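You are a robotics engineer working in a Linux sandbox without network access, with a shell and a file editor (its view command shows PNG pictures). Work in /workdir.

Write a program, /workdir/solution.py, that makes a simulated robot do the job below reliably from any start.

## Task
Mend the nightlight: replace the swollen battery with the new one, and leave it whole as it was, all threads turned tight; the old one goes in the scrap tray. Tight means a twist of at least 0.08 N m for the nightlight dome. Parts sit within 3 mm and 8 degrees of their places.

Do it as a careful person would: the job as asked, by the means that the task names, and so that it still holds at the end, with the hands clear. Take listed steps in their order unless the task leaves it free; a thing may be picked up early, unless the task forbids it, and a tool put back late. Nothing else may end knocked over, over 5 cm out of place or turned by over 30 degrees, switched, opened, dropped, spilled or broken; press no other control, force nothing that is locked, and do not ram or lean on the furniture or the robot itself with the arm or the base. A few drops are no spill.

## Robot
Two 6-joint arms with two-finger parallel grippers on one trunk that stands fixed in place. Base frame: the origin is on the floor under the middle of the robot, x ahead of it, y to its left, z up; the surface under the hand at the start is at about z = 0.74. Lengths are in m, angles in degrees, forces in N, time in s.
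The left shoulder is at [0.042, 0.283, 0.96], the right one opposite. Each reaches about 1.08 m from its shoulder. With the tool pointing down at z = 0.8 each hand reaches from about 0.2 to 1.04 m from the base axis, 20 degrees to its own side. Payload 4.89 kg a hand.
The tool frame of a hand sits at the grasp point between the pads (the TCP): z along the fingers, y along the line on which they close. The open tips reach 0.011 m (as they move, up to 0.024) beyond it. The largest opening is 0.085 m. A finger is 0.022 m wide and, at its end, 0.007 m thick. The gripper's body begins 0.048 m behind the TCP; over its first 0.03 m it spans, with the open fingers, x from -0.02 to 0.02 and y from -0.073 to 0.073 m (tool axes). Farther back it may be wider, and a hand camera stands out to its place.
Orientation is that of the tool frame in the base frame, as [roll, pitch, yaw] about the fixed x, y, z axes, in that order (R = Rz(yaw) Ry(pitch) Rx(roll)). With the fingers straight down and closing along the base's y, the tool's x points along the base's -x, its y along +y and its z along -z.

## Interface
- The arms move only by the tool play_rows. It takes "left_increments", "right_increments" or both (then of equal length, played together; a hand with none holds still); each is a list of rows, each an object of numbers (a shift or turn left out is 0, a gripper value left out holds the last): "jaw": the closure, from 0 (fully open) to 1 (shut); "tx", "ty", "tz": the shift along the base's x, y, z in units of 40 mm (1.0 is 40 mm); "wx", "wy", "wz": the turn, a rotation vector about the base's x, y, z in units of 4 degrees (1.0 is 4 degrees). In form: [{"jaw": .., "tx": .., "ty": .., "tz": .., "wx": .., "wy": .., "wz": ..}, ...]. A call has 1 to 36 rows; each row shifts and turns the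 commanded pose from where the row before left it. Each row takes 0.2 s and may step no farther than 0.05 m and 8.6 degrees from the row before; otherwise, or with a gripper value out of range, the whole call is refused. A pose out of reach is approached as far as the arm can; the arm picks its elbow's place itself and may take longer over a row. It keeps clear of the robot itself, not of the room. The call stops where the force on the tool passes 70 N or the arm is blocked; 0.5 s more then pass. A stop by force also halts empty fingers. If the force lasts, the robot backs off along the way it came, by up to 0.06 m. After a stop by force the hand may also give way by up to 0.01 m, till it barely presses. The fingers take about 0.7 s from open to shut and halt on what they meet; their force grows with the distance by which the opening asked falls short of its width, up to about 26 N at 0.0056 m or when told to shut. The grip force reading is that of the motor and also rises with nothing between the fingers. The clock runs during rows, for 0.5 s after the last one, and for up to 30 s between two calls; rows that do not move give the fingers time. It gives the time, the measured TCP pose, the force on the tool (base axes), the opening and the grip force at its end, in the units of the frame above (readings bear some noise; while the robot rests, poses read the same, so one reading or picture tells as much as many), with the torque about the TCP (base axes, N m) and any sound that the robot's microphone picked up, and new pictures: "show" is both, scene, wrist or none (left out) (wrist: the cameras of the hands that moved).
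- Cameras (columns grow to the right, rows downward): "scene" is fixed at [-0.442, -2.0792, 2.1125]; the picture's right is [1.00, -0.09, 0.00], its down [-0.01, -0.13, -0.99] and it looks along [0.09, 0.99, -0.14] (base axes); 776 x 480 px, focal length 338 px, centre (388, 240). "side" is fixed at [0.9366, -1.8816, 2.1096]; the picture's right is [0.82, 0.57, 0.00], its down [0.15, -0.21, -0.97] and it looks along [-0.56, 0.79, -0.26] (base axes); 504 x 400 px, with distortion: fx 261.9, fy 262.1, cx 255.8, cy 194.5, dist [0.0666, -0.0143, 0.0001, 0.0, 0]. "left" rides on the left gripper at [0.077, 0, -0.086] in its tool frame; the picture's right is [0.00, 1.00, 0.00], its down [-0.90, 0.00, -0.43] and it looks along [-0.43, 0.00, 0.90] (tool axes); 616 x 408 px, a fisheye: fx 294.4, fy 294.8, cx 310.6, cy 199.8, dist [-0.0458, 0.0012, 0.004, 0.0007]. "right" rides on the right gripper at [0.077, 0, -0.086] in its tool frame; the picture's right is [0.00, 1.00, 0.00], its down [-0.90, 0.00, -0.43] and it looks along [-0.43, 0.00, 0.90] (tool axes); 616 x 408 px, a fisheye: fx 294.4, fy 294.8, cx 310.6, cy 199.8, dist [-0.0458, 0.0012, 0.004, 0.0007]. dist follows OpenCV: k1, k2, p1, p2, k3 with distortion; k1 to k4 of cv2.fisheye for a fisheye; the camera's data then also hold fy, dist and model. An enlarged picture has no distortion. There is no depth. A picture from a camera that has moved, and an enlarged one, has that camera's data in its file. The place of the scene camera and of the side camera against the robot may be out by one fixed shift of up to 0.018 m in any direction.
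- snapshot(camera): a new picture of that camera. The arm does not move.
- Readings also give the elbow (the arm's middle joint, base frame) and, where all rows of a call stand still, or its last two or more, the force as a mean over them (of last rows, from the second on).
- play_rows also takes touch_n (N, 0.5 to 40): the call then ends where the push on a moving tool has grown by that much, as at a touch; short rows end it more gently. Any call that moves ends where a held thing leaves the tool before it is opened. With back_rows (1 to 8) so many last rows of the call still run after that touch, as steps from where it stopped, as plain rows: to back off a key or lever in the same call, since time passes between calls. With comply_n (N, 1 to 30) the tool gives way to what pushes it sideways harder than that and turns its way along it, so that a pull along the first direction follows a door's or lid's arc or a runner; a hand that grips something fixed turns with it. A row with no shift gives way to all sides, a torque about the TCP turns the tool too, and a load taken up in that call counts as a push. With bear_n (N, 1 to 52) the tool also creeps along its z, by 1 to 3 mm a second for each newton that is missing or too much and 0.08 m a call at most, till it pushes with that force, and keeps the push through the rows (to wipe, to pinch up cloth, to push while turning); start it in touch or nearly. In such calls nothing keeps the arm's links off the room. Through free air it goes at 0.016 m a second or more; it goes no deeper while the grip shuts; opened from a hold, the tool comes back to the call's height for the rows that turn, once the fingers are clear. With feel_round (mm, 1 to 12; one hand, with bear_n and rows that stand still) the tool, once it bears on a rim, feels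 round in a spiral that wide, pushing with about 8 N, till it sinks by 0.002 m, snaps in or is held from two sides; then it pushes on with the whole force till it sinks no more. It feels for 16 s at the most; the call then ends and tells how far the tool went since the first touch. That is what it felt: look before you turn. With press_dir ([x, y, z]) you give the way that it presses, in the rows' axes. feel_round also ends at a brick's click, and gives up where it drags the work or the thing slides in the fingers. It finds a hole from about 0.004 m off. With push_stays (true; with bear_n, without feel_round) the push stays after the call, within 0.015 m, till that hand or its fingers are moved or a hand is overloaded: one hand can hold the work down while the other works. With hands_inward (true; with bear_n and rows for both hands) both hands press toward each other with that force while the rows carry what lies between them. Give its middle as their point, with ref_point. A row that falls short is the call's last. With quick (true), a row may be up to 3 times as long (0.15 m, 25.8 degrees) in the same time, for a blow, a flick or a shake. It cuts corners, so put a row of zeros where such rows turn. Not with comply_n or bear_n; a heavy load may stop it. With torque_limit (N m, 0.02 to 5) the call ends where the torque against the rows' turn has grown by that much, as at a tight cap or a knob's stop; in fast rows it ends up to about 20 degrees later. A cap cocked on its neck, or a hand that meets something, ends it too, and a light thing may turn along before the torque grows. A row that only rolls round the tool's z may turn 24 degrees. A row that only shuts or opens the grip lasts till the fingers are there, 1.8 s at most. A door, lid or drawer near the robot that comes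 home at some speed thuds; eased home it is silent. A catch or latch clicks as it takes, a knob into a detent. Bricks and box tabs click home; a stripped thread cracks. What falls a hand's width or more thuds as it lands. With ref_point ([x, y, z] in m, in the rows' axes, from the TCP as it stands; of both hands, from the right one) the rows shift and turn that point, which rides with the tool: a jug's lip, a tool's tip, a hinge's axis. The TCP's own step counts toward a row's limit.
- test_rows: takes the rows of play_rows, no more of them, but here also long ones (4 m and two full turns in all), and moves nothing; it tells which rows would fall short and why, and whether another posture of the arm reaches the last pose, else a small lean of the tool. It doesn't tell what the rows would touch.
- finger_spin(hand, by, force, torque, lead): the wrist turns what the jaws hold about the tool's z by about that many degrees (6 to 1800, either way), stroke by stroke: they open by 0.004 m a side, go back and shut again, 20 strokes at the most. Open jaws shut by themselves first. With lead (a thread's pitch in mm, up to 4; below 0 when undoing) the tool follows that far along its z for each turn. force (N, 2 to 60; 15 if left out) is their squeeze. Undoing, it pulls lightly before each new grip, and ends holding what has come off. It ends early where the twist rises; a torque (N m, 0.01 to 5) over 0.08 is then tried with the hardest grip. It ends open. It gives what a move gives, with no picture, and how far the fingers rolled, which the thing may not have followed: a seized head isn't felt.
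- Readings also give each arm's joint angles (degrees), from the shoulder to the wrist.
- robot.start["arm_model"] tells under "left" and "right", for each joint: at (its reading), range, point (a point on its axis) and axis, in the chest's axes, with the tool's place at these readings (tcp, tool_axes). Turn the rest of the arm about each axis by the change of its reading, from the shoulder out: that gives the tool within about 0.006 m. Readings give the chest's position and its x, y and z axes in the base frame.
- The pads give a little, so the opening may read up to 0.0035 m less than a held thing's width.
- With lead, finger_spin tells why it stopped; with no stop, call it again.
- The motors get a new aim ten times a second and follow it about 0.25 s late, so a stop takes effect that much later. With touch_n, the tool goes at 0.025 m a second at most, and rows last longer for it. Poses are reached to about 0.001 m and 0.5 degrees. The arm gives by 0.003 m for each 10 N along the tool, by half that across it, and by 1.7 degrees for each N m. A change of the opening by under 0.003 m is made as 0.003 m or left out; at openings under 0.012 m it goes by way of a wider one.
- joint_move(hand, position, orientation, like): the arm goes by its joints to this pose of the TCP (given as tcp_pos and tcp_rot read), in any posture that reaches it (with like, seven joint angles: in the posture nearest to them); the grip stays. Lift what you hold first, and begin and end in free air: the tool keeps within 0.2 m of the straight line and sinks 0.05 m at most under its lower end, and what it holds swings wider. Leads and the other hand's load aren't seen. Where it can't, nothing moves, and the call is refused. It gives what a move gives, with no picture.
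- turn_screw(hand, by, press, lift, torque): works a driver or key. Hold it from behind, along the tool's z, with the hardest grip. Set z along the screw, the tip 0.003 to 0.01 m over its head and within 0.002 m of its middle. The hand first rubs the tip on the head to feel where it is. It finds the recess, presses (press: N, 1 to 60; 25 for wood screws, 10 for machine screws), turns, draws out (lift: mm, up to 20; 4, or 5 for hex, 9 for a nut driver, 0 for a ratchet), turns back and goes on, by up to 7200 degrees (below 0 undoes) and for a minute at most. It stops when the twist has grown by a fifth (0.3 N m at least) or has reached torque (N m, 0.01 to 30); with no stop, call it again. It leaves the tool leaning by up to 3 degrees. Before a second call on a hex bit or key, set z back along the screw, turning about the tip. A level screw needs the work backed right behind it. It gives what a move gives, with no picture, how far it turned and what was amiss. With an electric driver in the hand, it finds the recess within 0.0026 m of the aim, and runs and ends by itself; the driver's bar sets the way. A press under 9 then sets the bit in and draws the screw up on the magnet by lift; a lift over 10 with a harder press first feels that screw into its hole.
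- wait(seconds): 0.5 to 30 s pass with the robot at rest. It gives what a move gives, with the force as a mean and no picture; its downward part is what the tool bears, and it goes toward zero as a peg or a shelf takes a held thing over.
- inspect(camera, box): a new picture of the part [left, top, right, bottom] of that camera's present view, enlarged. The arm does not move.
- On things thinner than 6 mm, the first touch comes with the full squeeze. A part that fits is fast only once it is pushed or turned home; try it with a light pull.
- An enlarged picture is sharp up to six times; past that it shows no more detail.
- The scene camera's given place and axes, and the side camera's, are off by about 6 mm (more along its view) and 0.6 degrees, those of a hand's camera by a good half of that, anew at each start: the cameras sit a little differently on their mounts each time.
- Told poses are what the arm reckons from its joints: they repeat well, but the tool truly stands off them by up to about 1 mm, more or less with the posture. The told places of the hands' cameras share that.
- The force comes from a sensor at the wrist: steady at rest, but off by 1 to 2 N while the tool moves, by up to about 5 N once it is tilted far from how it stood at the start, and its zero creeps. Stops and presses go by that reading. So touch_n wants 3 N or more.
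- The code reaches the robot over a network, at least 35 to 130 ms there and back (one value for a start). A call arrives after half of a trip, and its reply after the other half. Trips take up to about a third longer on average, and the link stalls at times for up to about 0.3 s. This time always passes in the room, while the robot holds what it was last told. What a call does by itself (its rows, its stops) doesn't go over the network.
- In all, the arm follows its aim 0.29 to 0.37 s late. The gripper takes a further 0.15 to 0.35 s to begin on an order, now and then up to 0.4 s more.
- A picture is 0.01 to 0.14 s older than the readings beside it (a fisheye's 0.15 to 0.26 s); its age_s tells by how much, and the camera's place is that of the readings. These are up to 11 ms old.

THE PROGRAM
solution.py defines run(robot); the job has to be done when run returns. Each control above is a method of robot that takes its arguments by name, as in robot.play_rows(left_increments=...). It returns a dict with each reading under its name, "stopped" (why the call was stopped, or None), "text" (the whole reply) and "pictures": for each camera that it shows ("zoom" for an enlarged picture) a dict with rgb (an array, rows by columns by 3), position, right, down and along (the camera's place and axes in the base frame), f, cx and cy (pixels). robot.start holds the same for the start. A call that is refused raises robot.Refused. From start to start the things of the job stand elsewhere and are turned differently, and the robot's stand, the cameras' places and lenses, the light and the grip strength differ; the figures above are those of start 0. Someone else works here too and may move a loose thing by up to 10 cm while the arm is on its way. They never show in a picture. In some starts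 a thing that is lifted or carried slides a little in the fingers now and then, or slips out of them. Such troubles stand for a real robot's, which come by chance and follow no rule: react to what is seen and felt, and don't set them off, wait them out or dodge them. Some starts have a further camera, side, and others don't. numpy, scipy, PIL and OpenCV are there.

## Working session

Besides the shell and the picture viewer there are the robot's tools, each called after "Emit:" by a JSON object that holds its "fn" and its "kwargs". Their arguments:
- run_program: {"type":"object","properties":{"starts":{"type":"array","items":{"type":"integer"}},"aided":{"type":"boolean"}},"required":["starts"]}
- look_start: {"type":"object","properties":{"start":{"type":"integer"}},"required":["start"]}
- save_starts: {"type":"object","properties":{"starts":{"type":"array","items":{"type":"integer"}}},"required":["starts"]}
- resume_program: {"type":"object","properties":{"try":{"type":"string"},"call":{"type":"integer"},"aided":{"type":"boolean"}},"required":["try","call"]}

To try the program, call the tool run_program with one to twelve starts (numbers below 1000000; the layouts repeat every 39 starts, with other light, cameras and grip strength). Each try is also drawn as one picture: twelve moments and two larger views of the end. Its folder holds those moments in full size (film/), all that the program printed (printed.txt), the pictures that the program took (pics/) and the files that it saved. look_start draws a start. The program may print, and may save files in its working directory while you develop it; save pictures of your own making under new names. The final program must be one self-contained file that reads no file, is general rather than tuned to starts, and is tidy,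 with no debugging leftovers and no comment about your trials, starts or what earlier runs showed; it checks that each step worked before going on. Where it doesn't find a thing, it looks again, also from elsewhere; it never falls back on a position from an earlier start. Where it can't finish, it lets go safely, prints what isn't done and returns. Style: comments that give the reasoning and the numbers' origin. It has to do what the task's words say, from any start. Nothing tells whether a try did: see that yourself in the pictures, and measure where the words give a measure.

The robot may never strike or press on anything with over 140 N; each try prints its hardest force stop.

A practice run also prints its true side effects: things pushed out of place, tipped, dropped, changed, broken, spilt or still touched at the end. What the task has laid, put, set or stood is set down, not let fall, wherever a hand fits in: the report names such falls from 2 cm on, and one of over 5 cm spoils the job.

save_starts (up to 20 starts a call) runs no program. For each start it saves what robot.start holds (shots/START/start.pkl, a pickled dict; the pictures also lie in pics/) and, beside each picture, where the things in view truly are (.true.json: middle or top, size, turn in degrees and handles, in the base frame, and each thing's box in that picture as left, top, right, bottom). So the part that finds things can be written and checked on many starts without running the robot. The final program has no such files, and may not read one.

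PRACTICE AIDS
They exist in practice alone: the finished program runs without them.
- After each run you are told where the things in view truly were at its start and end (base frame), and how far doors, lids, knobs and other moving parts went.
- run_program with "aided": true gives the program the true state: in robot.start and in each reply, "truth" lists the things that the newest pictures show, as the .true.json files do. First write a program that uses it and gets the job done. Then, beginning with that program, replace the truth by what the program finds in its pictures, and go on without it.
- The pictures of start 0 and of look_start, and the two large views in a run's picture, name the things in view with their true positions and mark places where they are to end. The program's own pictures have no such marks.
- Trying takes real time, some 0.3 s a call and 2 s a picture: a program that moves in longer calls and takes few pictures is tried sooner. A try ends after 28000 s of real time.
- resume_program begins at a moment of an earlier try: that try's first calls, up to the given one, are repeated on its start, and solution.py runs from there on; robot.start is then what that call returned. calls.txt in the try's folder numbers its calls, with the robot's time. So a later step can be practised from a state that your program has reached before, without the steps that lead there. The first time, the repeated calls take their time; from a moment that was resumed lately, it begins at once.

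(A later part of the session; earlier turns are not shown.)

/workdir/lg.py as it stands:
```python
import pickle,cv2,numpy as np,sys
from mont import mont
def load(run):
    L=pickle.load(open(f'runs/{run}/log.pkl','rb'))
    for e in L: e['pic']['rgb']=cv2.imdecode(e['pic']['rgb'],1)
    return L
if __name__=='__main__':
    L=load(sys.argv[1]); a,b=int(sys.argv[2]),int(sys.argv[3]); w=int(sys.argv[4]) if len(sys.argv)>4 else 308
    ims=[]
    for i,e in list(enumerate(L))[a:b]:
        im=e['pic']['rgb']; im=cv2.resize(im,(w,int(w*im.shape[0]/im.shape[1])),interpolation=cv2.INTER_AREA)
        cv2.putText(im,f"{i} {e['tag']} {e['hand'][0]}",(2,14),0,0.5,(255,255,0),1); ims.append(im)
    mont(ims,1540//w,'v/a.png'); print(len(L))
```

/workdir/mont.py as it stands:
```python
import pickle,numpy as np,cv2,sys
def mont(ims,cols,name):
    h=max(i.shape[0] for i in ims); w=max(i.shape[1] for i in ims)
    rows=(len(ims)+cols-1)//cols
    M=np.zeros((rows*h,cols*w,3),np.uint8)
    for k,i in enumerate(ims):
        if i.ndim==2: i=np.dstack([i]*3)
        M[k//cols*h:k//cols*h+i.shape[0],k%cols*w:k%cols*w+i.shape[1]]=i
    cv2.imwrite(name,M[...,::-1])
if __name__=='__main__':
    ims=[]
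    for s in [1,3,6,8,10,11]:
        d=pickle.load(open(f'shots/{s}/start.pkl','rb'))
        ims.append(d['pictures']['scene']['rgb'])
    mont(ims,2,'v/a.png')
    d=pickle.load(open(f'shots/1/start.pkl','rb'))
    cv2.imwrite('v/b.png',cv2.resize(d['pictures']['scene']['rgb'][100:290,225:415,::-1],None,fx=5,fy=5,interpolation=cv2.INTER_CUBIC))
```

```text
truly, at the end (base frame, m): nightlight base middle [0.874, -0.111, 0.782], turned -110.0 degrees; prism lens middle [0.884, -0.114, 0.851], turned -110.0 degrees; new battery middle [0.884, -0.114, 0.802], turned -110.0 degrees; light board middle [0.884, -0.114, 0.83], turned -110.0 degrees; nightlight dome middle [0.884, -0.114, 0.842], turned -111.0 degrees; swollen battery middle [0.892, -0.396, 0.753], turned -110.0 degrees; lamp scrap top [0.892, -0.396, 0.744], turned -71.0 degrees; spares tray middle [0.827, 0.234, 0.746], turned -108.0 degrees; scrap tray middle [0.892, -0.396, 0.746], turned -71.0 degrees
, 0.825]}
spot: swollen battery rel [ 0.  -0.2 18.8] at [0.892, -0.397, 0.797] dyaw -90 tilt 0 gap 0.0339 t 177.2
down [ 0.892  -0.3965  0.7724]
   resync [-0.5  0.6  0.6]
lifted: new battery rel [ 0.4  0.4 18.9] at [0.828, 0.234, 0.791] dyaw 90 tilt 0 gap 0.0339 t 202.2
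over: new battery rel [ 0.6  0.2 18.6] at [0.791, -0.06, 0.847] dyaw 90 tilt 0 gap 0.0339 t 208.6
battery touch [ 0.7903 -0.06    0.8277]
       left 214.6 ['the left tool went since the first touch: [-0.0002, 0.0, -0.0056]', 'stopped in row 4 (left hand): it sank and bears again, or is held from two sides; the commanded pose is now the measured one']
   bear [ 0.7903 -0.0601  0.822 ] [ 0.6 -0.2  1.7]
felt [ 0.7903 -0.0601  0.822 ]
       left 216.1 ['heard: snap']
   bear [ 0.7901 -0.06    0.8206] [-3.3  2.4 21.7]
   relax [ 0.79   -0.06    0.8206] [ 1.2 -0.4  2.7]
bear snap [ 0.79   -0.06    0.8206] [ 1.2 -0.4  2.7]
   resync [-0.1  0.1 -0.9]
in: new battery rel [ 0.2 -0.4 68. ] at [0.79, -0.06, 0.802] dyaw 90 tilt 0 gap 0.0538 t 220.1
hold 0.0441 [0.3 0.8 0.6] [ 0.06  0.1  -0.12]
lifted: light board rel [-0.3 -0.6 13.9] at [0.74, -0.231, 0.794] dyaw 0 tilt 0 gap 0.0242 t 246.9
over: light board rel [-0.3  0.1 13.6] at [0.79, -0.06, 0.871] dyaw 0 tilt 0 gap 0.0242 t 251.5
board touch [ 0.7902 -0.0598  0.8452] [ 0.6 -0.8  1.6]
       right 256.9 ['heard: snap']
   bear [ 0.7898 -0.0597  0.8443] [-5.  -0.6 21.6]
   relax [ 0.7899 -0.0598  0.8444] [-0.4 -0.7  1.4]
bear snap [ 0.7899 -0.0598  0.8444] [-0.4 -0.7  1.4]
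in: light board rel [ 0.3  0.2 54.6] at [0.79, -0.06, 0.83] dyaw 0 tilt 0 gap 0.0437 t 261.1
lifted: prism lens rel [ 0.5 -0.2  4.9] at [0.851, -0.25, 0.796] dyaw 0 tilt 0 gap 0.0538 t 271.8
over: prism lens rel [ 0.7 -0.7  5.9] at [0.79, -0.061, 0.879] dyaw 0 tilt 0 gap 0.0538 t 277.3
lens touch [ 0.7909 -0.0598  0.8564] [ 0.4 -0.1  0.6]
   resync [ 0.6 -0.4  0. ]
in: prism lens rel [ 0.3 -0.1 53.7] at [0.79, -0.06, 0.851] dyaw 0 tilt 0 gap 0.0753 t 284.0
lifted: nightlight dome rel [-0.8 -0.8 64.3] at [0.75, -0.49, 0.839] dyaw 0 tilt 0 gap 0.032 t 296.6
over: nightlight dome rel [-0.6 -0.5 64. ] at [0.791, -0.06, 0.938] dyaw 0 tilt 0 gap 0.032 t 303.2
dome touch [ 0.7888 -0.0593  0.9101] [-0.5 -0.9  1.7]
       right 348.6 ['fingers rolled: 372.0', 'strokes: 5', 'stopped: the twist at the wrist rose to the torque asked for']
spun [ 0.7901 -0.0593  0.9068] 24.598603716749725
end: nightlight dome rel [  0.8  -0.9 118.1] at [0.789, -0.06, 0.842] dyaw -1 tilt 0 gap 0.0601 t 352.4

start 18: the program ran to its end; ended at 414 s after 208 calls; force stops 1, the hardest at 98 N; side effects: lamp lens on the floor; lamp dome on the floor; picture: runs/017_start18/film.png
truly, at the start (base frame, m): nightlight base middle [0.774, 0.082, 0.782], turned -150.0 degrees; prism lens middle [0.78, 0.073, 0.851], turned -150.0 degrees; new battery middle [0.769, 0.261, 0.753], turned -67.0 degrees; light board middle [0.78, 0.073, 0.83], turned -150.0 degrees; nightlight dome middle [0.78, 0.073, 0.842], turned -150.0 degrees; lamp scrap top [0.814, -0.321, 0.744], turned -78.0 degrees; spares tray middle [0.769, 0.261, 0.746], turned -67.0 degrees; scrap tray middle [0.814, -0.321, 0.746], turned -78.0 degrees
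truly, at the end (base frame, m): nightlight base middle [0.688, 0.011, 0.782], turned 111.0 degrees; prism lens middle [0.27, -0.054, 0.016], turned -122.0 degrees; light board middle [0.678, 0.007, 0.83], turned 110.0 degrees; nightlight dome middle [0.668, -0.101, 0.047], turned 46.0 degrees; swollen battery middle [0.815, -0.322, 0.753], turned -143.0 degrees; lamp scrap top [0.814, -0.321, 0.744], turned -78.0 degrees; scrap tray middle [0.814, -0.321, 0.746], turned -78.0 degrees; spares tray middle [0.769, 0.261, 0.746], turned -67.0 degrees
e']
       right 362.2 ['stops so far: 1, the hardest at 98 N']
       right 365.3 ['stops so far: 1, the hardest at 98 N']
       right 366.8 ['stops so far: 1, the hardest at 98 N']
       right 368.0 ['stops so far: 1, the hardest at 98 N']
       right 369.7 ['stops so far: 1, the hardest at 98 N']
       right 371.2 ['stops so far: 1, the hardest at 98 N']
lifted: nightlight dome rel [ 1.000e+00 -5.000e-01  8.565e+02] at [0.668, -0.101, 0.047] dyaw -174 tilt 127 gap 0.0 t 371.2
       right 372.5 ['stops so far: 1, the hardest at 98 N']
       right 374.0 ['stops so far: 1, the hardest at 98 N']
       right 376.1 ['stops so far: 1, the hardest at 98 N']
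over: nightlight dome rel [ -56.1 -161.7  954.8] at [0.668, -0.101, 0.047] dyaw -174 tilt 127 gap 0.0 t 376.1
       right 379.6 ['right hand out of reach, approached as far as the arm can: row 13 (row 13: joint 3 at its end (1 is at the shoulder); short by 0.01 m and 0.0 degrees)', 'stops so far: 1, the hardest at 98 N']
   SHORT right [0.76573062 0.15635795 0.9235    ] [0.7632 0.1397 0.9343]
       right 382.3 ['stops so far: 1, the hardest at 98 N']
   SHORT right [0.76573062 0.15635795 0.9055    ] [0.7629 0.1395 0.9162]
dome touch [0.7629 0.1395 0.9162] [-0.7  0.1  0. ]
       right 395.1 ['stops so far: 1, the hardest at 98 N']
   bear [0.7635 0.1402 0.8366] [-0.3  0.6  0.7]
felt [0.7635 0.1402 0.8366]
       right 397.4 ['stops so far: 1, the hardest at 98 N', 'fingers rolled: 0.0', 'strokes: 0', 'stopped: the jaws are shut, and hold nothing']
spun [0.7635 0.1401 0.8366] -49.99965093290905
       right 399.2 ['right hand out of reach, approached as far as the arm can: row 5 (row 5: joint 3 at its end (1 is at the shoulder); short by 0.022 m and 0.0 degrees)', 'stops so far: 1, the hardest at 98 N']
   SHORT right [0.7635 0.1401 0.96  ] [0.7623 0.1395 0.9378]
       right 400.5 ['stops so far: 1, the hardest at 98 N']
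   SHORT right [0.7635 0.1401 0.96  ] [0.7622 0.1394 0.9379]
end: nightlight dome rel [-123.6 -229.8  890.1] at [0.668, -0.101, 0.047] dyaw -174 tilt 127 gap 0.0601 t 400.5
       right 404.2 ['stops so far: 1, the hardest at 98 N']
   SHORT right [ 0.68 -0.25  1.05] [ 0.6793 -0.2503  1.0339]
       left 406.5 ['stops so far: 1, the hardest at 98 N']
       left 408.3 ['stops so far: 1, the hardest at 98 N']
       left 409.6 ['stops so far: 1, the hardest at 98 N']
       left 411.1 ['stops so far: 1, the hardest at 98 N']
       left 414.1 ['stops so far: 1, the hardest at 98 N']

start 19: the program ran to its end; ended at 362 s after 205 calls; force stops 0; side effects: none; picture: runs/017_start19/film.png
truly, at the start (base frame, m): nightlight base middle [0.877, -0.057, 0.782], turned -136.0 degrees; prism lens middle [0.885, -0.065, 0.851], turned -136.0 degrees; new battery middle [0.878, 0.268, 0.753], turned -53.0 degrees; light board middle [0.885, -0.065, 0.83], turned -136.0 degrees; nightlight dome middle [0.885, -0.065, 0.842], turned -136.0 degrees; lamp scrap top [0.863, -0.358, 0.744], turned -91.0 degrees; scrap tray middle [0.863, -0.358, 0.746], turned -91.0 degrees
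truly, at the end (base frame, m): nightlight base middle [0.875, -0.057, 0.782], turned -137.0 degrees; prism lens middle [0.883, -0.065, 0.851], turned -135.0 degrees; new battery middle [0.883, -0.065, 0.802], turned -137.0 degrees; light board middle [0.883, -0.065, 0.83], turned -137.0 degrees; nightlight dome middle [0.883, -0.065, 0.842], turned 53.0 degrees; swollen battery middle [0.863, -0.358, 0.753], turned -135.0 degrees; lamp scrap top [0.863, -0.358, 0.744], turned -91.0 degrees; scrap tray middle [0.863, -0.358, 0.746], turned -91.0 degrees; spares tray middle [0.878, 0.268, 0.746], turned -53.0 degrees
tilt': 0, 'foot_top_z': [0.74, 0.825]}
spot: swollen battery rel [-0.5 -0.3 18.3] at [0.863, -0.358, 0.797] dyaw -90 tilt 1 gap 0.034 t 160.4
down [ 0.8626 -0.358   0.7719]
   resync [-1.2  0.2  0.2]
lifted: new battery rel [ 0.5  0.1 18.5] at [0.878, 0.268, 0.792] dyaw 90 tilt 0 gap 0.034 t 184.5
over: new battery rel [ 0.6  0.1 18.9] at [0.81, -0.03, 0.846] dyaw 90 tilt 0 gap 0.034 t 191.0
battery touch [ 0.8088 -0.0299  0.8274]
       left 211.9 ['the left tool went since the first touch: [-0.0006, -0.0005, 0.0]']
   bear [ 0.8081 -0.0306  0.8218] [3.2 1.  7.2]
   relax [ 0.8077 -0.0306  0.8219] [3.  0.9 2.2]
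felt [ 0.8077 -0.0306  0.8219]
       left 214.5 ['heard: snap']
   bear [ 0.8083 -0.0306  0.8207] [-0.1  2.8 23.1]
   relax [ 0.8083 -0.0306  0.8207] [4.2 0.4 2.3]
bear snap [ 0.8083 -0.0306  0.8207] [4.2 0.4 2.3]
in: new battery rel [ 2.7  0.9 67. ] at [0.809, -0.03, 0.802] dyaw 89 tilt 0 gap 0.054 t 218.9
hold 0.0444 [-1.1 -0.8  0.6] [ 0.1  -0.03  0.16]
lifted: light board rel [ 0.7  0.3 13.8] at [0.701, -0.158, 0.794] dyaw 0 tilt 0 gap 0.024 t 245.4
over: light board rel [ 0.2 -0.2 13.9] at [0.808, -0.031, 0.871] dyaw 0 tilt 0 gap 0.024 t 249.8
board touch [ 0.8086 -0.031   0.8457] [-0.4 -0.4  0.6]
       right 255.1 ['heard: snap']
   bear [ 0.8083 -0.031   0.8442] [-5.9 -2.5 22.2]
   relax [ 0.8083 -0.031   0.8442] [-0.9  0.   3.1]
   relax [ 0.8083 -0.0311  0.8442] [-0.3  0.1 -1.9]
bear snap [ 0.8083 -0.0311  0.8442] [-0.3  0.1 -1.9]
   resync [0.1 0.  1.1]
in: light board rel [ 0.9 -0.5 54.6] at [0.808, -0.031, 0.83] dyaw 0 tilt 0 gap 0.0436 t 260.1
lifted: prism lens rel [ 0.  -0.3  4.9] at [0.8, -0.21, 0.796] dyaw 1 tilt 0 gap 0.054 t 270.0
over: prism lens rel [-0.4  0.3  4.9] at [0.809, -0.031, 0.88] dyaw 1 tilt 0 gap 0.054 t 275.2
lens touch [ 0.8076 -0.0306  0.8563] [-0.1 -0.3  1.1]
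in: prism lens rel [ 0.   1.  53.8] at [0.808, -0.03, 0.851] dyaw 1 tilt 0 gap 0.0748 t 281.9
lifted: nightlight dome rel [ 1.3 -0.1 63.6] at [0.699, -0.421, 0.84] dyaw -179 tilt 0 gap 0.032 t 293.9
over: nightlight dome rel [ 0.8 -0.1 63.9] at [0.808, -0.031, 0.938] dyaw -179 tilt 0 gap 0.032 t 300.3
dome touch [ 0.8086 -0.0315  0.9095] [-0.4  0.1  0.6]
       right 345.4 ['fingers rolled: 350.0', 'strokes: 5', 'stopped: the twist at the wrist rose to the torque asked for']
spun [ 0.8069 -0.0303  0.906 ] 1.6994763967052897
end: nightlight dome rel [ -0.7  -0.4 118.5] at [0.807, -0.031, 0.842] dyaw -171 tilt 0 gap 0.0596 t 349.1
   resync [-0.9  0.3 -0.3]

start 22: the program ran to its end; ended at 393 s after 204 calls; force stops 0; side effects: none; picture: runs/017_start22/film.png
truly, at the start (base frame, m): nightlight base middle [0.767, 0.214, 0.782], turned -85.0 degrees; prism lens middle [0.778, 0.215, 0.851], turned -85.0 degrees; new battery middle [0.782, 0.378, 0.753], turned -61.0 degrees; light board middle [0.778, 0.215, 0.83], turned -85.0 degrees; nightlight dome middle [0.778, 0.215, 0.842], turned -85.0 degrees; lamp scrap top [0.811, -0.249, 0.744], turned -102.0 degrees; spares tray middle [0.782, 0.378, 0.746], turned -61.0 degrees; scrap tray middle [0.811, -0.249, 0.746], turned -102.0 degrees
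truly, at the end (base frame, m): nightlight base middle [0.765, 0.214, 0.782], turned -85.0 degrees; prism lens middle [0.776, 0.214, 0.851], turned -85.0 degrees; light board middle [0.776, 0.215, 0.83], turned -85.0 degrees; nightlight dome middle [0.776, 0.215, 0.842], turned -75.0 degrees; swollen battery middle [0.811, -0.25, 0.753], turned -85.0 degrees; lamp scrap top [0.811, -0.249, 0.744], turned -102.0 degrees; scrap tray middle [0.811, -0.249, 0.746], turned -102.0 degrees; spares tray middle [0.782, 0.378, 0.746], turned -61.0 degrees; nightlight leaflet middle [1.003, 0.191, 0.873], turned -86.0 degrees
 t 179.8
{'name': 'nightlight base', 'centre': [0.684, 0.145, 0.783], 'size': [0.108, 0.13, 0.085], 'yaw': -85.0, 'tilt': 0, 'foot_top_z': [0.74, 0.825]}
spot: swollen battery rel [ 0.7  0.6 18.2] at [0.811, -0.25, 0.797] dyaw -90 tilt 0 gap 0.0338 t 185.9
down [ 0.8117 -0.2493  0.7714]
   resync [-0.8 -0.   0.2]
lifted: new battery rel [-0.6  0.3 19.5] at [0.782, 0.378, 0.791] dyaw 90 tilt 0 gap 0.0338 t 211.1
over: new battery rel [-0.3 -0.1 19.1] at [0.695, 0.146, 0.846] dyaw 90 tilt 0 gap 0.0338 t 217.7
battery touch [0.6953 0.1462 0.8279]
       left 238.9 ['the left tool went since the first touch: [0.0, 0.0004, 0.0]']
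   bear [0.6953 0.1465 0.8221] [-2.8  1.2  9.5]
   relax [0.6957 0.1465 0.8226] [-1.6 -0.3 -0.1]
felt [0.6957 0.1465 0.8226]
       left 241.6 ['heard: snap']
   bear [0.6952 0.1464 0.8208] [-7.6  1.  21.5]
   relax [0.6952 0.1464 0.8208] [-0.5 -0.6  0.2]
bear snap [0.6952 0.1464 0.8208] [-0.5 -0.6  0.2]
in: new battery rel [ 0.  -0.8 68.4] at [0.695, 0.146, 0.802] dyaw 90 tilt 0 gap 0.0536 t 245.6
hold 0.0439 [ 0.3 -0.4  0.3] [0.04 0.13 0.03]
lifted: light board rel [-0.6  0.3 14. ] at [0.71, -0.03, 0.794] dyaw 0 tilt 0 gap 0.0241 t 272.7
over: light board rel [-0.8 -0.6 14.6] at [0.696, 0.146, 0.87] dyaw 0 tilt 0 gap 0.0241 t 277.4
board touch [0.6941 0.1462 0.8456] [ 0.1 -0.8  0.7]
       right 282.9 ['heard: snap']
   bear [0.6943 0.1458 0.8445] [-4.6 -6.7 21.4]
   relax [0.6943 0.1459 0.8446] [-0.1 -2.9  2.3]
bear snap [0.6943 0.1459 0.8446] [-0.1 -2.9  2.3]
in: light board rel [-1.2 -0.4 53.7] at [0.695, 0.146, 0.83] dyaw 0 tilt 0 gap 0.0443 t 287.3
lifted: prism lens rel [ 0.  -0.3  4.3] at [0.82, -0.049, 0.796] dyaw 0 tilt 0 gap 0.054 t 297.7
over: prism lens rel [-0.1  0.3  4.7] at [0.695, 0.147, 0.88] dyaw 0 tilt 0 gap 0.054 t 303.2
lens touch [0.6945 0.146  0.8558] [-0.4  0.2  0.9]
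in: prism lens rel [ 0.2  0.  54. ] at [0.694, 0.146, 0.851] dyaw 0 tilt 0 gap 0.0749 t 310.1
lifted: nightlight dome rel [-0.4 -0.3 64.4] at [0.65, -0.28, 0.839] dyaw 2 tilt 0 gap 0.032 t 322.2
over: nightlight dome rel [-0.4  0.2 63.5] at [0.695, 0.146, 0.938] dyaw 2 tilt 0 gap 0.032 t 328.9
dome touch [0.694  0.1457 0.9096] [0.3 0.5 1.9]
       right 373.6 ['fingers rolled: 353.0', 'strokes: 5', 'stopped: the twist at the wrist rose to the torque asked for']
spun [0.6942 0.1459 0.9057] 54.00122170132386
end: nightlight dome rel [0.000e+00 1.000e-01 1.182e+02] at [0.694, 0.146, 0.842] dyaw 10 tilt 0 gap 0.0598 t 378.2
   resync [-1.2 -0.1  0.3]

start 27: the program crashed; ended at 287 s after 137 calls; force stops 1, the hardest at 81 N; side effects: lamp dome is still touched; picture: runs/017_start27/film.png
truly, at the start (base frame, m): nightlight base middle [0.702, 0.198, 0.782], turned -106.0 degrees; prism lens middle [0.713, 0.195, 0.851], turned -106.0 degrees; new battery middle [0.798, 0.399, 0.753], turned -115.0 degrees; light board middle [0.713, 0.195, 0.83], turned -106.0 degrees; nightlight dome middle [0.713, 0.195, 0.842], turned -106.0 degrees; lamp scrap top [0.798, -0.222, 0.744], turned -64.0 degrees; spares tray middle [0.798, 0.399, 0.746], turned -115.0 degrees; scrap tray middle [0.798, -0.222, 0.746], turned -64.0 degrees
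truly, at the end (base frame, m): nightlight base middle [0.683, 0.311, 0.79], turned 168.0 degrees; prism lens middle [0.703, 0.375, 0.762], turned 92.0 degrees; new battery middle [0.715, 0.157, 0.749], turned -128.0 degrees; light board middle [0.699, 0.357, 0.793], turned 168.0 degrees; nightlight dome middle [0.699, 0.375, 0.791], turned -1.0 degrees; lamp scrap top [0.79, -0.219, 0.744], turned -64.0 degrees; scrap tray middle [0.79, -0.219, 0.746], turned -64.0 degrees; spares tray middle [0.807, 0.406, 0.746], turned -118.0 degrees; nightlight leaflet middle [1.038, 0.232, 0.873], turned -75.0 degrees
truly, parts that move: mailer right front ear turns from 90 (shut) to 0 (open) degrees: -0 at the start, -0 to -0 on the way, -0 at the end; mailer front wall turns from 90 (shut) to 0 (open) degrees: 0 at the start, 0 to 0 on the way, 0 at the end; mailer left front ear turns from 90 (shut) to 0 (open) degrees: -0 at the start, -0 to -0 on the way, -0 at the end
ched as far as the arm can: row 1, 2, 3, 4 (row 1: joint 6 at its end (1 is at the shoulder); short by 0.0 m and 0.0 degrees)', 'the left tool went since the first touch: [0.0, 0.0, 0.0]']
   bear [0.7035 0.2539 0.8676] [-1.  -0.9  4.7]
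   relax [0.7035 0.254  0.8678] [-0.6 -0.7  0.6]
felt [0.7035 0.254  0.8678]
       left 266.6 ['left hand out of reach, approached as far as the arm can: row 1 (row 1: joint 6 at its end (1 is at the shoulder); short by 0.0 m and 0.0 degrees)']
   bear [0.7035 0.254  0.8678] [-0.9 -0.4  0.4]
bear  [0.7035 0.254  0.8678] [-0.9 -0.4  0.4]
in: new battery rel [ 25.1 100.6 113.6] at [0.715, 0.157, 0.749] dyaw 147 tilt 0 gap 0.054 t 269.3
       left 282.7 ['left hand out of reach, approached as far as the arm can: row 30 (row 30: joint 6 at its end (1 is at the shoulder); short by 0.004 m and 7.0 degrees)']
       left 283.8 ['left hand out of reach, approached as far as the arm can: row 1 (row 1: joint 6 at its end (1 is at the shoulder); short by 0.004 m and 6.0 degrees)']
   SHORT left [0.68580405 0.4169336  0.9       ] [0.6704 0.3573 0.9037]
       left 286.5 ['stops so far: 1, the hardest at 81 N', 'stopped in row 5 (left hand): the force on the tool passed its limit at 81 N (the readings are from after the stop); the commanded pose is now the measured one']
Traceback (most recent call last):
  File "solution.py", line 82, in run
    try: job(robot)
         ~~~^^^^^^^
  File "solution.py", line 162, in job
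    L.go(W+[-0.05,0.05],0.92,lam); W,lam=hold(False)
                                         ~~~~^^^^^^^
  File "solution.py", line 103, in hold
    L.go(c+turn(lam)@[-0.072,0],0.767,touch=5); L.grip(); print('hold',L.gap,L.force,L.torque)
    ~~~~^^^^^^^^^^^^^^^^^^^^^^^^^^^^^^^^^^^^^^
  File "solution.py", line 45, in go
    s.play(rows[i:i+36],**k)
    ~~~~~~^^^^^^^^^^^^^^^^^^
  File "solution.py", line 28, in play
    return s.take(s.robot.play_rows(**{s.name+'_increments':rows},**k))
                  ~~~~~~~~~~~~~~~~~^^^^^^^^^^^^^^^^^^^^^^^^^^^^^^^^^^^
Refused: row 1 steps farther than a row can; nothing moved

start 33: the program ran to its end; ended at 396 s after 205 calls; force stops 0; side effects: none; picture: runs/017_start33/film.png
truly, at the start (base frame, m): nightlight base middle [0.706, 0.092, 0.782], turned -123.0 degrees; prism lens middle [0.716, 0.086, 0.851], turned -123.0 degrees; new battery middle [0.749, 0.335, 0.753], turned -95.0 degrees; light board middle [0.716, 0.086, 0.83], turned -123.0 degrees; nightlight dome middle [0.716, 0.086, 0.842], turned -123.0 degrees; lamp scrap top [0.796, -0.292, 0.744], turned -93.0 degrees; spares tray middle [0.749, 0.335, 0.746], turned -95.0 degrees; scrap tray middle [0.796, -0.292, 0.746], turned -93.0 degrees; nightlight leaflet middle [1.056, 0.216, 0.873], turned -93.0 degrees
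truly, at the end (base frame, m): nightlight base middle [0.706, 0.091, 0.782], turned -124.0 degrees; prism lens middle [0.715, 0.085, 0.851], turned -123.0 degrees; new battery middle [0.715, 0.085, 0.802], turned -124.0 degrees; light board middle [0.715, 0.085, 0.83], turned -123.0 degrees; nightlight dome middle [0.715, 0.085, 0.842], turned -121.0 degrees; swollen battery middle [0.796, -0.292, 0.753], turned -123.0 degrees; lamp scrap top [0.796, -0.292, 0.744], turned -93.0 degrees; scrap tray middle [0.796, -0.292, 0.746], turned -93.0 degrees; spares tray middle [0.749, 0.335, 0.746], turned -95.0 degrees
 (left hand): it sank and bears again, or is held from two sides; the commanded pose is now the measured one']
   bear [0.7185 0.0868 0.8209] [ 1.2 -0.8 -3.1]
felt [0.7185 0.0868 0.8209]
   bear [0.7184 0.087  0.8208] [-6.6  0.  23.6]
   relax [0.7186 0.0871 0.8209] [-0.1 -2.3  0.1]
bear  [0.7186 0.0871 0.8209] [-0.1 -2.3  0.1]
in: new battery rel [ 0.7 -0.1 67.9] at [0.718, 0.088, 0.802] dyaw 90 tilt 0 gap 0.054 t 236.9
hold 0.0441 [ 1.  -0.5  1.4] [ 0.11  0.2  -0.04]
lifted: light board rel [ 0.8  0.5 13.3] at [0.64, -0.069, 0.794] dyaw 0 tilt 0 gap 0.0239 t 263.8
over: light board rel [ 0.4 -0.3 13.9] at [0.718, 0.088, 0.871] dyaw 0 tilt 0 gap 0.0239 t 268.8
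board touch [0.7189 0.0877 0.8513] [-0.4 -0.9 -0.7]
       right 278.9 ['the right tool went since the first touch: [-0.0012, -0.0022, 0.0003]', 'stopped in row 4 (right hand): it sank and bears again, or is held from two sides; the commanded pose is now the measured one']
   bear [0.7177 0.0856 0.8454] [-0.3  0.1  0.2]
felt [0.7177 0.0856 0.8454]
       right 280.5 ['heard: snap']
   bear [0.7178 0.0859 0.8437] [-3.9 -2.5 22. ]
   relax [0.7178 0.086  0.8437] [0.8 0.1 2.3]
bear snap [0.7178 0.086  0.8437] [0.8 0.1 2.3]
   resync [ 0.1  0.  -1. ]
in: light board rel [ 0.7 -0.3 54.9] at [0.718, 0.087, 0.83] dyaw 0 tilt 0 gap 0.0435 t 284.5
lifted: prism lens rel [-0.9  0.3  5.4] at [0.752, -0.089, 0.796] dyaw 0 tilt 0 gap 0.054 t 295.1
over: prism lens rel [-0.1  0.5  5.6] at [0.718, 0.088, 0.879] dyaw 0 tilt 0 gap 0.054 t 300.6
lens touch [0.7177 0.0863 0.8628] [-0.6 -0.3 -0.9]
       right 311.4 ['the right tool went since the first touch: [-0.0023, -0.0003, 0.0002]', 'stopped in row 4 (right hand): it sank and bears again, or is held from two sides; the commanded pose is now the measured one']
   bear [0.7155 0.0861 0.857 ] [2.1 0.5 0. ]
felt [0.7155 0.0861 0.857 ]
in: prism lens rel [-0.9 -1.  53.6] at [0.717, 0.086, 0.851] dyaw 0 tilt 0 gap 0.0752 t 314.6
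lifted: nightlight dome rel [ 1.3 -1.5 64.2] at [0.651, -0.369, 0.839] dyaw 1 tilt 0 gap 0.0319 t 327.7
over: nightlight dome rel [ 0.8 -1.  63.5] at [0.718, 0.089, 0.938] dyaw 1 tilt 0 gap 0.0319 t 334.8
dome touch [0.7175 0.0855 0.9096] [0.2 0.7 0.4]
       right 380.7 ['fingers rolled: 354.0', 'strokes: 5', 'stopped: the twist at the wrist rose to the torque asked for']
spun [0.716  0.0862 0.9062] 5.416755024269339
end: nightlight dome rel [ -0.2   1.5 117.7] at [0.717, 0.087, 0.842] dyaw 2 tilt 0 gap 0.06 t 384.3
   resync [-1.3 -0.  -0.4]
```

```bash
cd /workdir && for s in 1 8 18 27 19; do echo "=== $s"; grep -v "^   relax\|^{'name\|stops so far: ., the hardest at .. N'\]$" runs/017_start$s/printed.txt | cut -c1-210 | head -$([ $s = 1 ] && echo 32 || ([ $s = 18 ] && echo 0 || echo 14)); done
```

```text
=== 1
hold 0.044 [-0.5 -1.8  0.8] [0.34 0.05 0.08]
drag [0.80978499 0.09838003] -37.0 -> [0.76 0.06] -37.0
dragged [2.3 1.6 0.4] [0.11 0.17 0.3 ] 0.044
dragged: nightlight base rel [-59.2  -0.2  21.8] at [0.752, 0.068, 0.783] dyaw 0 tilt 0 gap 0.044 t 24.9
{'dome': array([ 0.65, -0.38]), 'board': array([ 0.65, -0.07]), 'lens': array([ 0.75, -0.12])}
knob 0.0319 [-2.6 -0.9  1. ]
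       right 77.2 ['fingers rolled: -570.0', 'strokes: 4', 'stopped: it has come off its thread and is still held']
spun [0.7604 0.0615 0.9161] 173.0005236032947
gate: nightlight dome rel [ 0.2 -0.7 65. ] at [0.671, -0.06, 0.938] dyaw 0 tilt 0 gap 0.0319 t 87.9
spot: nightlight dome rel [-0.1 -0.1 64.4] at [0.651, -0.38, 0.826] dyaw 0 tilt 0 gap 0.0319 t 92.8
down [ 0.6516 -0.3797  0.8638]
   resync [1.2 0.3 0. ]
lens grip 0.0539 [ 0.5 -0.2  1.2]
pull [(np.float64(0.8602), np.float64(-0.3)), (np.float64(0.8641), np.float64(-0.2)), (np.float64(0.868), np.float64(-0.5)), (np.float64(0.8718), np.float64(-0.4))]
lifted: prism lens rel [-0.3 -0.5  4.8] at [0.76, 0.061, 0.891] dyaw 0 tilt 1 gap 0.0539 t 116.8
spot: prism lens rel [0.3 0.  5.1] at [0.75, -0.12, 0.801] dyaw -6 tilt 1 gap 0.0536 t 122.4
down [ 0.7501 -0.1201  0.7614]
board grip 0.0239 [ 0.1 -0.2  1. ]
       right 137.7 ['heard: pop']
pull [(np.float64(0.8481), np.float64(-0.3)), (np.float64(0.852), np.float64(-0.8)), (np.float64(0.8555), np.float64(-0.2)), (np.float64(0.8594), np.float64(-0.3))]
lifted: light board rel [-0.1  0.6 13.6] at [0.76, 0.061, 0.87] dyaw 0 tilt 0 gap 0.0239 t 143.1
spot: light board rel [-0.   0.6 14.2] at [0.651, -0.069, 0.799] dyaw 0 tilt 0 gap 0.0239 t 147.8
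down [ 0.6506 -0.0697  0.768 ]
old grip 0.0341 [-0.9 -0.1  0.7]
   SHORT right [0.76   0.061  0.8285] [0.7603 0.0614 0.8254]
       right 168.2 ['heard: pop']
pull [(np.float64(0.822), np.float64(-7.0)), (np.float64(0.8254), np.float64(-8.2)), (np.float64(0.8322), np.float64(-0.1)), (np.float64(0.836), np.float64(-0.6))]
lifted: swollen battery rel [ 0.1  0.5 18.2] at [0.76, 0.062, 0.842] dyaw -90 tilt 0 gap 0.0341 t 170.9
spot: swollen battery rel [ 0.4  0.1 19. ] at [0.799, -0.322, 0.797] dyaw -90 tilt 0 gap 0.0341 t 177.2
down [ 0.8001 -0.3219  0.7717]
   resync [-0.8  0.7  0.3]
lifted: new battery rel [ 0.2  0.1 18.3] at [0.822, 0.272, 0.792] dyaw 90 tilt 0 gap 0.0341 t 201.8
=== 8
hold 0.0439 [-0.2  2.4  2.8] [-0.29  0.   -0.2 ]
drag [ 0.71246162 -0.04660081] 18.0 -> [ 0.71246162 -0.04660081] 18.0
dragged [0.  2.  3.1] [-0.21 -0.05 -0.18] 0.0439
dragged: nightlight base rel [-58.2   0.5  22.1] at [0.701, -0.05, 0.783] dyaw 0 tilt 0 gap 0.0439 t 23.2
{'dome': array([ 0.74, -0.47]), 'board': array([ 0.82, -0.18]), 'lens': array([ 0.7 , -0.23])}
knob 0.0319 [-0.9  0.7  1.4]
       right 81.6 ['fingers rolled: -511.0', 'strokes: 5', 'stopped: it has come off its thread and is still held']
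spun [ 0.7102 -0.0477  0.9167] 167.99930185731142
       right 83.0 ['stopped in row 4 (right hand): the held thing left the tool; the commanded pose is now the measured one']
gate: nightlight dome rel [  1.7 148.9 155.8] at [0.711, -0.047, 0.846] dyaw 151 tilt 0 gap 0.0 t 90.2
spot: nightlight dome rel [-102.9  410.7   43.5] at [0.711, -0.047, 0.846] dyaw 151 tilt 0 gap 0.0 t 94.8
down [ 0.7403 -0.4693  0.8547]
   resync [ 0.3  0.5 -0.3]
   SHORT right [ 0.712  -0.045   0.8682] [ 0.7128 -0.0445  0.881 ]
=== 18
=== 27
hold 0.044 [-0.7 -0.1  1.4] [0.09 0.06 0.09]
drag [0.71257388 0.19496799] -16.0 -> [0.68 0.16] -16.0
dragged [-0.3  1.1  0.5] [-0.18  0.01  0.05] 0.044
dragged: nightlight base rel [-58.9  -0.6  23.4] at [0.67, 0.163, 0.782] dyaw 0 tilt 0 gap 0.044 t 26.2
{'dome': array([ 0.65, -0.29]), 'board': array([ 0.64, -0.01]), 'lens': array([ 0.75, -0.03])}
knob 0.0321 [-1.5 -1.1  2.3]
       right 94.4 ['fingers rolled: -438.0', 'strokes: 6', 'stopped: it has come off its thread and is still held']
spun [0.6802 0.1598 0.9163] 76.19685852378149
       right 97.9 ['stopped in row 5 (right hand): the held thing left the tool; the commanded pose is now the measured one']
gate: nightlight dome rel [  0.6 149.2 156.5] at [0.68, 0.16, 0.846] dyaw 59 tilt 0 gap 0.0 t 101.8
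spot: nightlight dome rel [ 95.  440.9  45.9] at [0.68, 0.16, 0.846] dyaw 59 tilt 0 gap 0.0 t 106.9
down [ 0.6501 -0.29    0.8546]
   SHORT right [0.69   0.195  0.8682] [0.6916 0.1923 0.8927]
       right 127.0 ['stopped in row 1 (right hand): the held thing left the tool; the commanded pose is now the measured one']
=== 19
hold 0.044 [ 2.2 -2.9  2.7] [0.08 0.13 0.03]
drag [ 0.88464124 -0.06491274] -46.0 -> [ 0.81 -0.03] -45.0
dragged [ 2.4 -3.3  0.5] [ 0.06 -0.09  0.11] 0.044
dragged: nightlight base rel [-58.6   0.1  21.7] at [0.802, -0.022, 0.783] dyaw 0 tilt 0 gap 0.044 t 26.6
{'dome': array([ 0.7 , -0.42]), 'board': array([ 0.7 , -0.16]), 'lens': array([ 0.8 , -0.21])}
knob 0.032 [-1.4 -1.   1. ]
       right 62.2 ['fingers rolled: -390.0', 'strokes: 3', 'stopped: it has come off its thread and is still held']
spun [ 0.8089 -0.0292  0.9146] 164.79965093450406
gate: nightlight dome rel [ 0.2  0.2 64.8] at [0.704, -0.137, 0.938] dyaw -180 tilt 0 gap 0.032 t 72.8
spot: nightlight dome rel [-0.   0.1 64.2] at [0.7, -0.421, 0.826] dyaw -180 tilt 0 gap 0.032 t 77.5
down [ 0.6997 -0.4211  0.8641]
   resync [-0.2 -0.8  0. ]
lens grip 0.054 [ 0.7 -0.3  0.6]
pull [(np.float64(0.8598), np.float64(-0.5)), (np.float64(0.8636), np.float64(-0.7)), (np.float64(0.8678), np.float64(-1.0)), (np.float64(0.8716), np.float64(-1.1))]
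```

```bash
cd /workdir && grep -v "^   relax\|^{'name\|^pull\|stops so far: ., the hardest at .. N'\]$" runs/017_start18/printed.txt | cut -c1-170 | sed -n '1,60p' | grep -v "^   bear\|resync"; sed -n 14,24p runs/017_start8/calls.txt | cut -c1-200
```

```text
hold 0.0441 [0.4 1.9 2.4] [-0.23  0.23  0.12]
drag [0.7795     0.07247372] -60.0 -> [0.76 0.06] -45.0
dragged [3.5 2.7 1.9] [-0.05  0.32  0.09] 0.0441
dragged: nightlight base rel [-58.5   0.9  22.1] at [0.753, 0.069, 0.783] dyaw 1 tilt 0 gap 0.0441 t 25.5
{'dome': array([ 0.65, -0.36]), 'board': array([ 0.65, -0.07]), 'lens': array([ 0.75, -0.12])}
knob 0.032 [ 0.  -0.3  1.2]
       right 103.8 ['fingers rolled: -402.0', 'strokes: 7', 'stopped: it turns too hard, or the strokes slip, at about 0.70 N m']
spun [0.7597 0.0611 0.9113] 34.10017453301381
gate: nightlight dome rel [  1.6 149.3 156. ] at [0.76, 0.061, 0.846] dyaw 41 tilt 0 gap 0.0476 t 110.8
spot: nightlight dome rel [221.8 374.3  43.8] at [0.759, 0.061, 0.846] dyaw 41 tilt 0 gap 0.0476 t 115.8
down [ 0.65   -0.3598  0.855 ]
   SHORT right [0.762  0.061  0.8682] [0.7634 0.0614 0.8815]
lens grip 0.0706 [-0.2 -0.2 14.3]
   SHORT right [0.762  0.061  0.8602] [0.7639 0.0614 0.8891]
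   SHORT right [0.762  0.061  0.8642] [0.7638 0.0615 0.8891]
   SHORT right [0.762  0.061  0.8682] [0.7638 0.0615 0.8891]
   SHORT right [0.762  0.061  0.8722] [0.7637 0.0615 0.8891]
lifted: prism lens rel [ 1.2 -0.5 42.8] at [0.761, 0.061, 0.851] dyaw 2 tilt 0 gap 0.0706 t 143.0
       right 144.5 ['heard: pop', 'stopped in row 4 (right hand): the held thing left the tool; the commanded pose is now the measured one']
       right 145.7 ['stops so far: 1, the hardest at 98 N', 'stopped in row 4 (right hand): the force on the tool passed its limit at 98 N (the readings are from after th
       right 147.9 ['stops so far: 1, the hardest at 98 N', 'stopped in row 6 (right hand): the held thing left the tool; the commanded pose is now the measured one']
spot: prism lens rel [73.1 64.2 73.6] at [0.741, -0.025, 0.836] dyaw -48 tilt 31 gap 0.0 t 147.9
down [ 0.7479 -0.1205  0.7644]
board grip 0.0 [-0.4  0.1  0.6]
lifted: light board rel [  7.3  -5.1 130.7] at [0.778, -0.052, 0.754] dyaw -4 tilt 0 gap 0.0 t 174.0
spot: light board rel [ -60.8 -114.    59.1] at [0.778, -0.052, 0.754] dyaw -4 tilt 0 gap 0.0 t 178.5
down [ 0.6505 -0.07    0.7645]
old grip 0.0351 [ 0.  -0.4  1.6]
   SHORT right [0.761  0.044  0.8285] [0.7608 0.0451 0.8257]
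   SHORT right [0.761  0.044  0.8325] [0.7601 0.0455 0.8287]
   SHORT right [0.761  0.044  0.8365] [0.7595 0.0454 0.8317]
lifted: swollen battery rel [ 0.2  0.2 16.1] at [0.761, 0.044, 0.844] dyaw -90 tilt 5 gap 0.0347 t 200.7
spot: swollen battery rel [ 0.6  0.7 16.2] at [0.814, -0.321, 0.799] dyaw -90 tilt 5 gap 0.0347 t 207.0
down [ 0.8147 -0.3213  0.7703]
lifted: new battery rel [-0.1  0.  18.2] at [0.769, 0.261, 0.792] dyaw 90 tilt 0 gap 0.0339 t 230.5
over: new battery rel [-0.   0.  21.1] at [0.758, 0.05, 0.844] dyaw 90 tilt 1 gap 0.0339 t 236.4
battery touch [0.7581 0.0507 0.831 ]
felt [0.7556 0.049  0.8246]
bear snap [0.7559 0.0487 0.8233] [2.4 0.6 2.5]
in: new battery rel [ 1.2  0.2 67.6] at [0.756, 0.049, 0.802] dyaw 92 tilt 0 gap 0.0538 t 264.3
hold 0.0445 [0.9 1.4 1.4] [-0.22  0.2  -0.12]
lifted: light board rel [-0.2  0.4 15.1] at [0.778, -0.052, 0.794] dyaw 0 tilt 0 gap 0.0242 t 294.8
over: light board rel [-0.3 -0.9 15.5] at [0.756, 0.048, 0.87] dyaw 0 tilt 0 gap 0.0242 t 302.5
board touch [0.7564 0.0494 0.8469] [-0.4  0.3  0.7]
bear snap [0.7564 0.0494 0.8453] [-0.2  0.4  0.3]
in: light board rel [-0.6 -0.8 55.3] at [0.757, 0.049, 0.83] dyaw 0 tilt 0 gap 0.0437 t 313.1
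lifted: prism lens rel [  2.9  -2.9 785.6] at [0.27, -0.054, 0.016] dyaw 18 tilt 0 gap 0.0 t 325.2
over: prism lens rel [ 239.4 -438.1  867.2] at [0.27, -0.054, 0.016] dyaw 18 tilt 0 gap 0.0 t 332.1
   SHORT right [1.24201665 0.15079819 0.8702    ] [0.8337 0.0632 0.8827]
   SHORT right [1.24201665 0.15079819 0.8522    ] [0.834  0.0631 0.8643]
lens touch [0.834  0.0631 0.8643] [ 0.  -0.2 -0.2]
felt [0.8377 0.0651 0.784 ]
   SHORT right [0.8383 0.0627 0.905 ] [0.8365 0.0636 0.8198]
14 17.5 s inspect
15 19.8 s play_rows
16 21.9 s play_rows
17 23.2 s play_rows
18 23.3 s snapshot
19 25.6 s play_rows
20 25.6 s snapshot
21 27.7 s play_rows
22 30.0 s play_rows
23 30.1 s inspect
24 31.0 s play_rows
```

```bash
cd /workdir && cat > mv.py <<'EOF'
import pickle,sys,glob,numpy as np
for run in sorted(glob.glob('runs/01[67]*')):
    L=pickle.load(open(run+'/log.pkl','rb'))
    prev={}
    for i,e in enumerate(L):
        for n,t in e['truth'].items():
            c=np.array(t['centre'])
            if n in prev and np.linalg.norm(c-prev[n][0])>0.012 and abs(c[2]-prev[n][0][2])<0.002 and c[2]<0.76 or (n in prev and n in('nightlight leaflet','nightlight base') and np.linalg.norm(c-prev[n][0])>0.012 and e['tag'] not in('holder','survey')):
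                print(run[5:],i,e['tag'],n,prev[n][0],prev[n][1],'->',c,t['yaw'])
            prev[n]=(c,t['yaw'])
EOF
python3 mv.py; python3 lg.py 017_start1 33 39 256
```

```text
49Traceback (most recent call last):
  File "/workdir/mv.py", line 7, in <module>
    c=np.array(t['centre'])
               ~^^^^^^^^^^
KeyError: 'centre'
```

View /workdir/v/a.png

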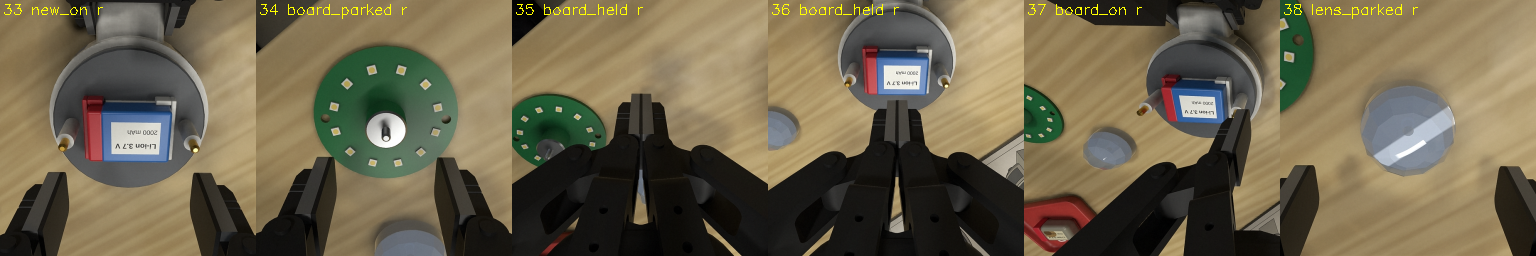

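```bash
cd /workdir && sed -i "s/            c=np.array(t\['centre'\])/            if 'centre' not in t: continue\n            c=np.array(t['centre'])/" mv.py && python3 mv.py | grep -v "start8\|start27\|start18"
```

```text
Traceback (most recent call last):
  File "/workdir/mv.py", line 11, in <module>
    prev[n]=(c,t['yaw'])
               ~^^^^^^^
KeyError: 'yaw'
```

```bash
cd /workdir && sed -i "s/if 'centre' not in t: continue/if 'centre' not in t or 'yaw' not in t: continue/" mv.py && python3 mv.py | grep -v "start8\|start27\|start18"
```

```text
017_start1 35 board_held light board [ 0.651 -0.07   0.754] -127.0 -> [ 0.656 -0.167  0.754] -124.0
017_start15 34 board_parked light board [ 0.81  -0.169  0.754] -70.0 -> [ 0.889 -0.192  0.754] -72.0
```

```bash
cd /workdir && cat > db.py <<'EOF'
import pickle,glob,cv2,numpy as np
from mont import mont
def entries(pattern='runs/01[67]*',tags=None,bad=('start8','start18','start27')):
    for run in sorted(glob.glob(pattern)):
        try: L=pickle.load(open(run+'/log.pkl','rb'))
        except FileNotFoundError: continue
        for i,e in enumerate(L):
            if run.endswith(bad) and '017' in run and i>9: break
            if tags is None or e['tag'] in tags:
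                e['pic']['rgb']=cv2.imdecode(e['pic']['rgb'],1); e['run']=run[5:]; e['i']=i
                yield e
def show(ims,cols,w=None,name='v/a.png',labels=None):
    out=[]
    for k,im in enumerate(ims):
        if w: im=cv2.resize(im,(w,int(w*im.shape[0]/im.shape[1])),interpolation=cv2.INTER_AREA)
        im=np.ascontiguousarray(im)
        if labels: cv2.putText(im,str(labels[k]),(2,12),0,0.4,(255,255,0),1)
        out.append(im)
    mont(out,cols,name)
EOF
python3 - <<'EOF'
from db import *
E=[e for e in entries(tags=['fingers']) if e['hand']=='right']
ims=[]
for e in E[:6]:
    im=e['pic']['rgb'][200:480,0:230]
    im=(255*(im/255.)**0.6).astype(np.uint8)
    ims.append(cv2.resize(im,None,fx=2,fy=2,interpolation=cv2.INTER_CUBIC))
show(ims,3)
print([e['gap'] for e in E]); print({k:v for k,v in E[0]['pic'].items() if k!='rgb'})
EOF
```

```text
[0.0851, 0.0853, 0.0853, 0.0852, 0.0853, 0.085, 0.085, 0.0852, 0.0853, 0.0853, 0.0853, 0.0851, 0.0852, 0.0852]
{'position': array([ 0.6832, -0.3988,  1.0859]), 'right': array([ 3.0e-04,  1.0e+00, -4.1e-03]), 'down': array([0.9016, 0.0015, 0.4326]), 'along': array([ 0.4326, -0.0039, -0.9016]), 'f': 416.3, 'cx': 314.9, 'cy': 169.0, 'age_s': 0.17}
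```

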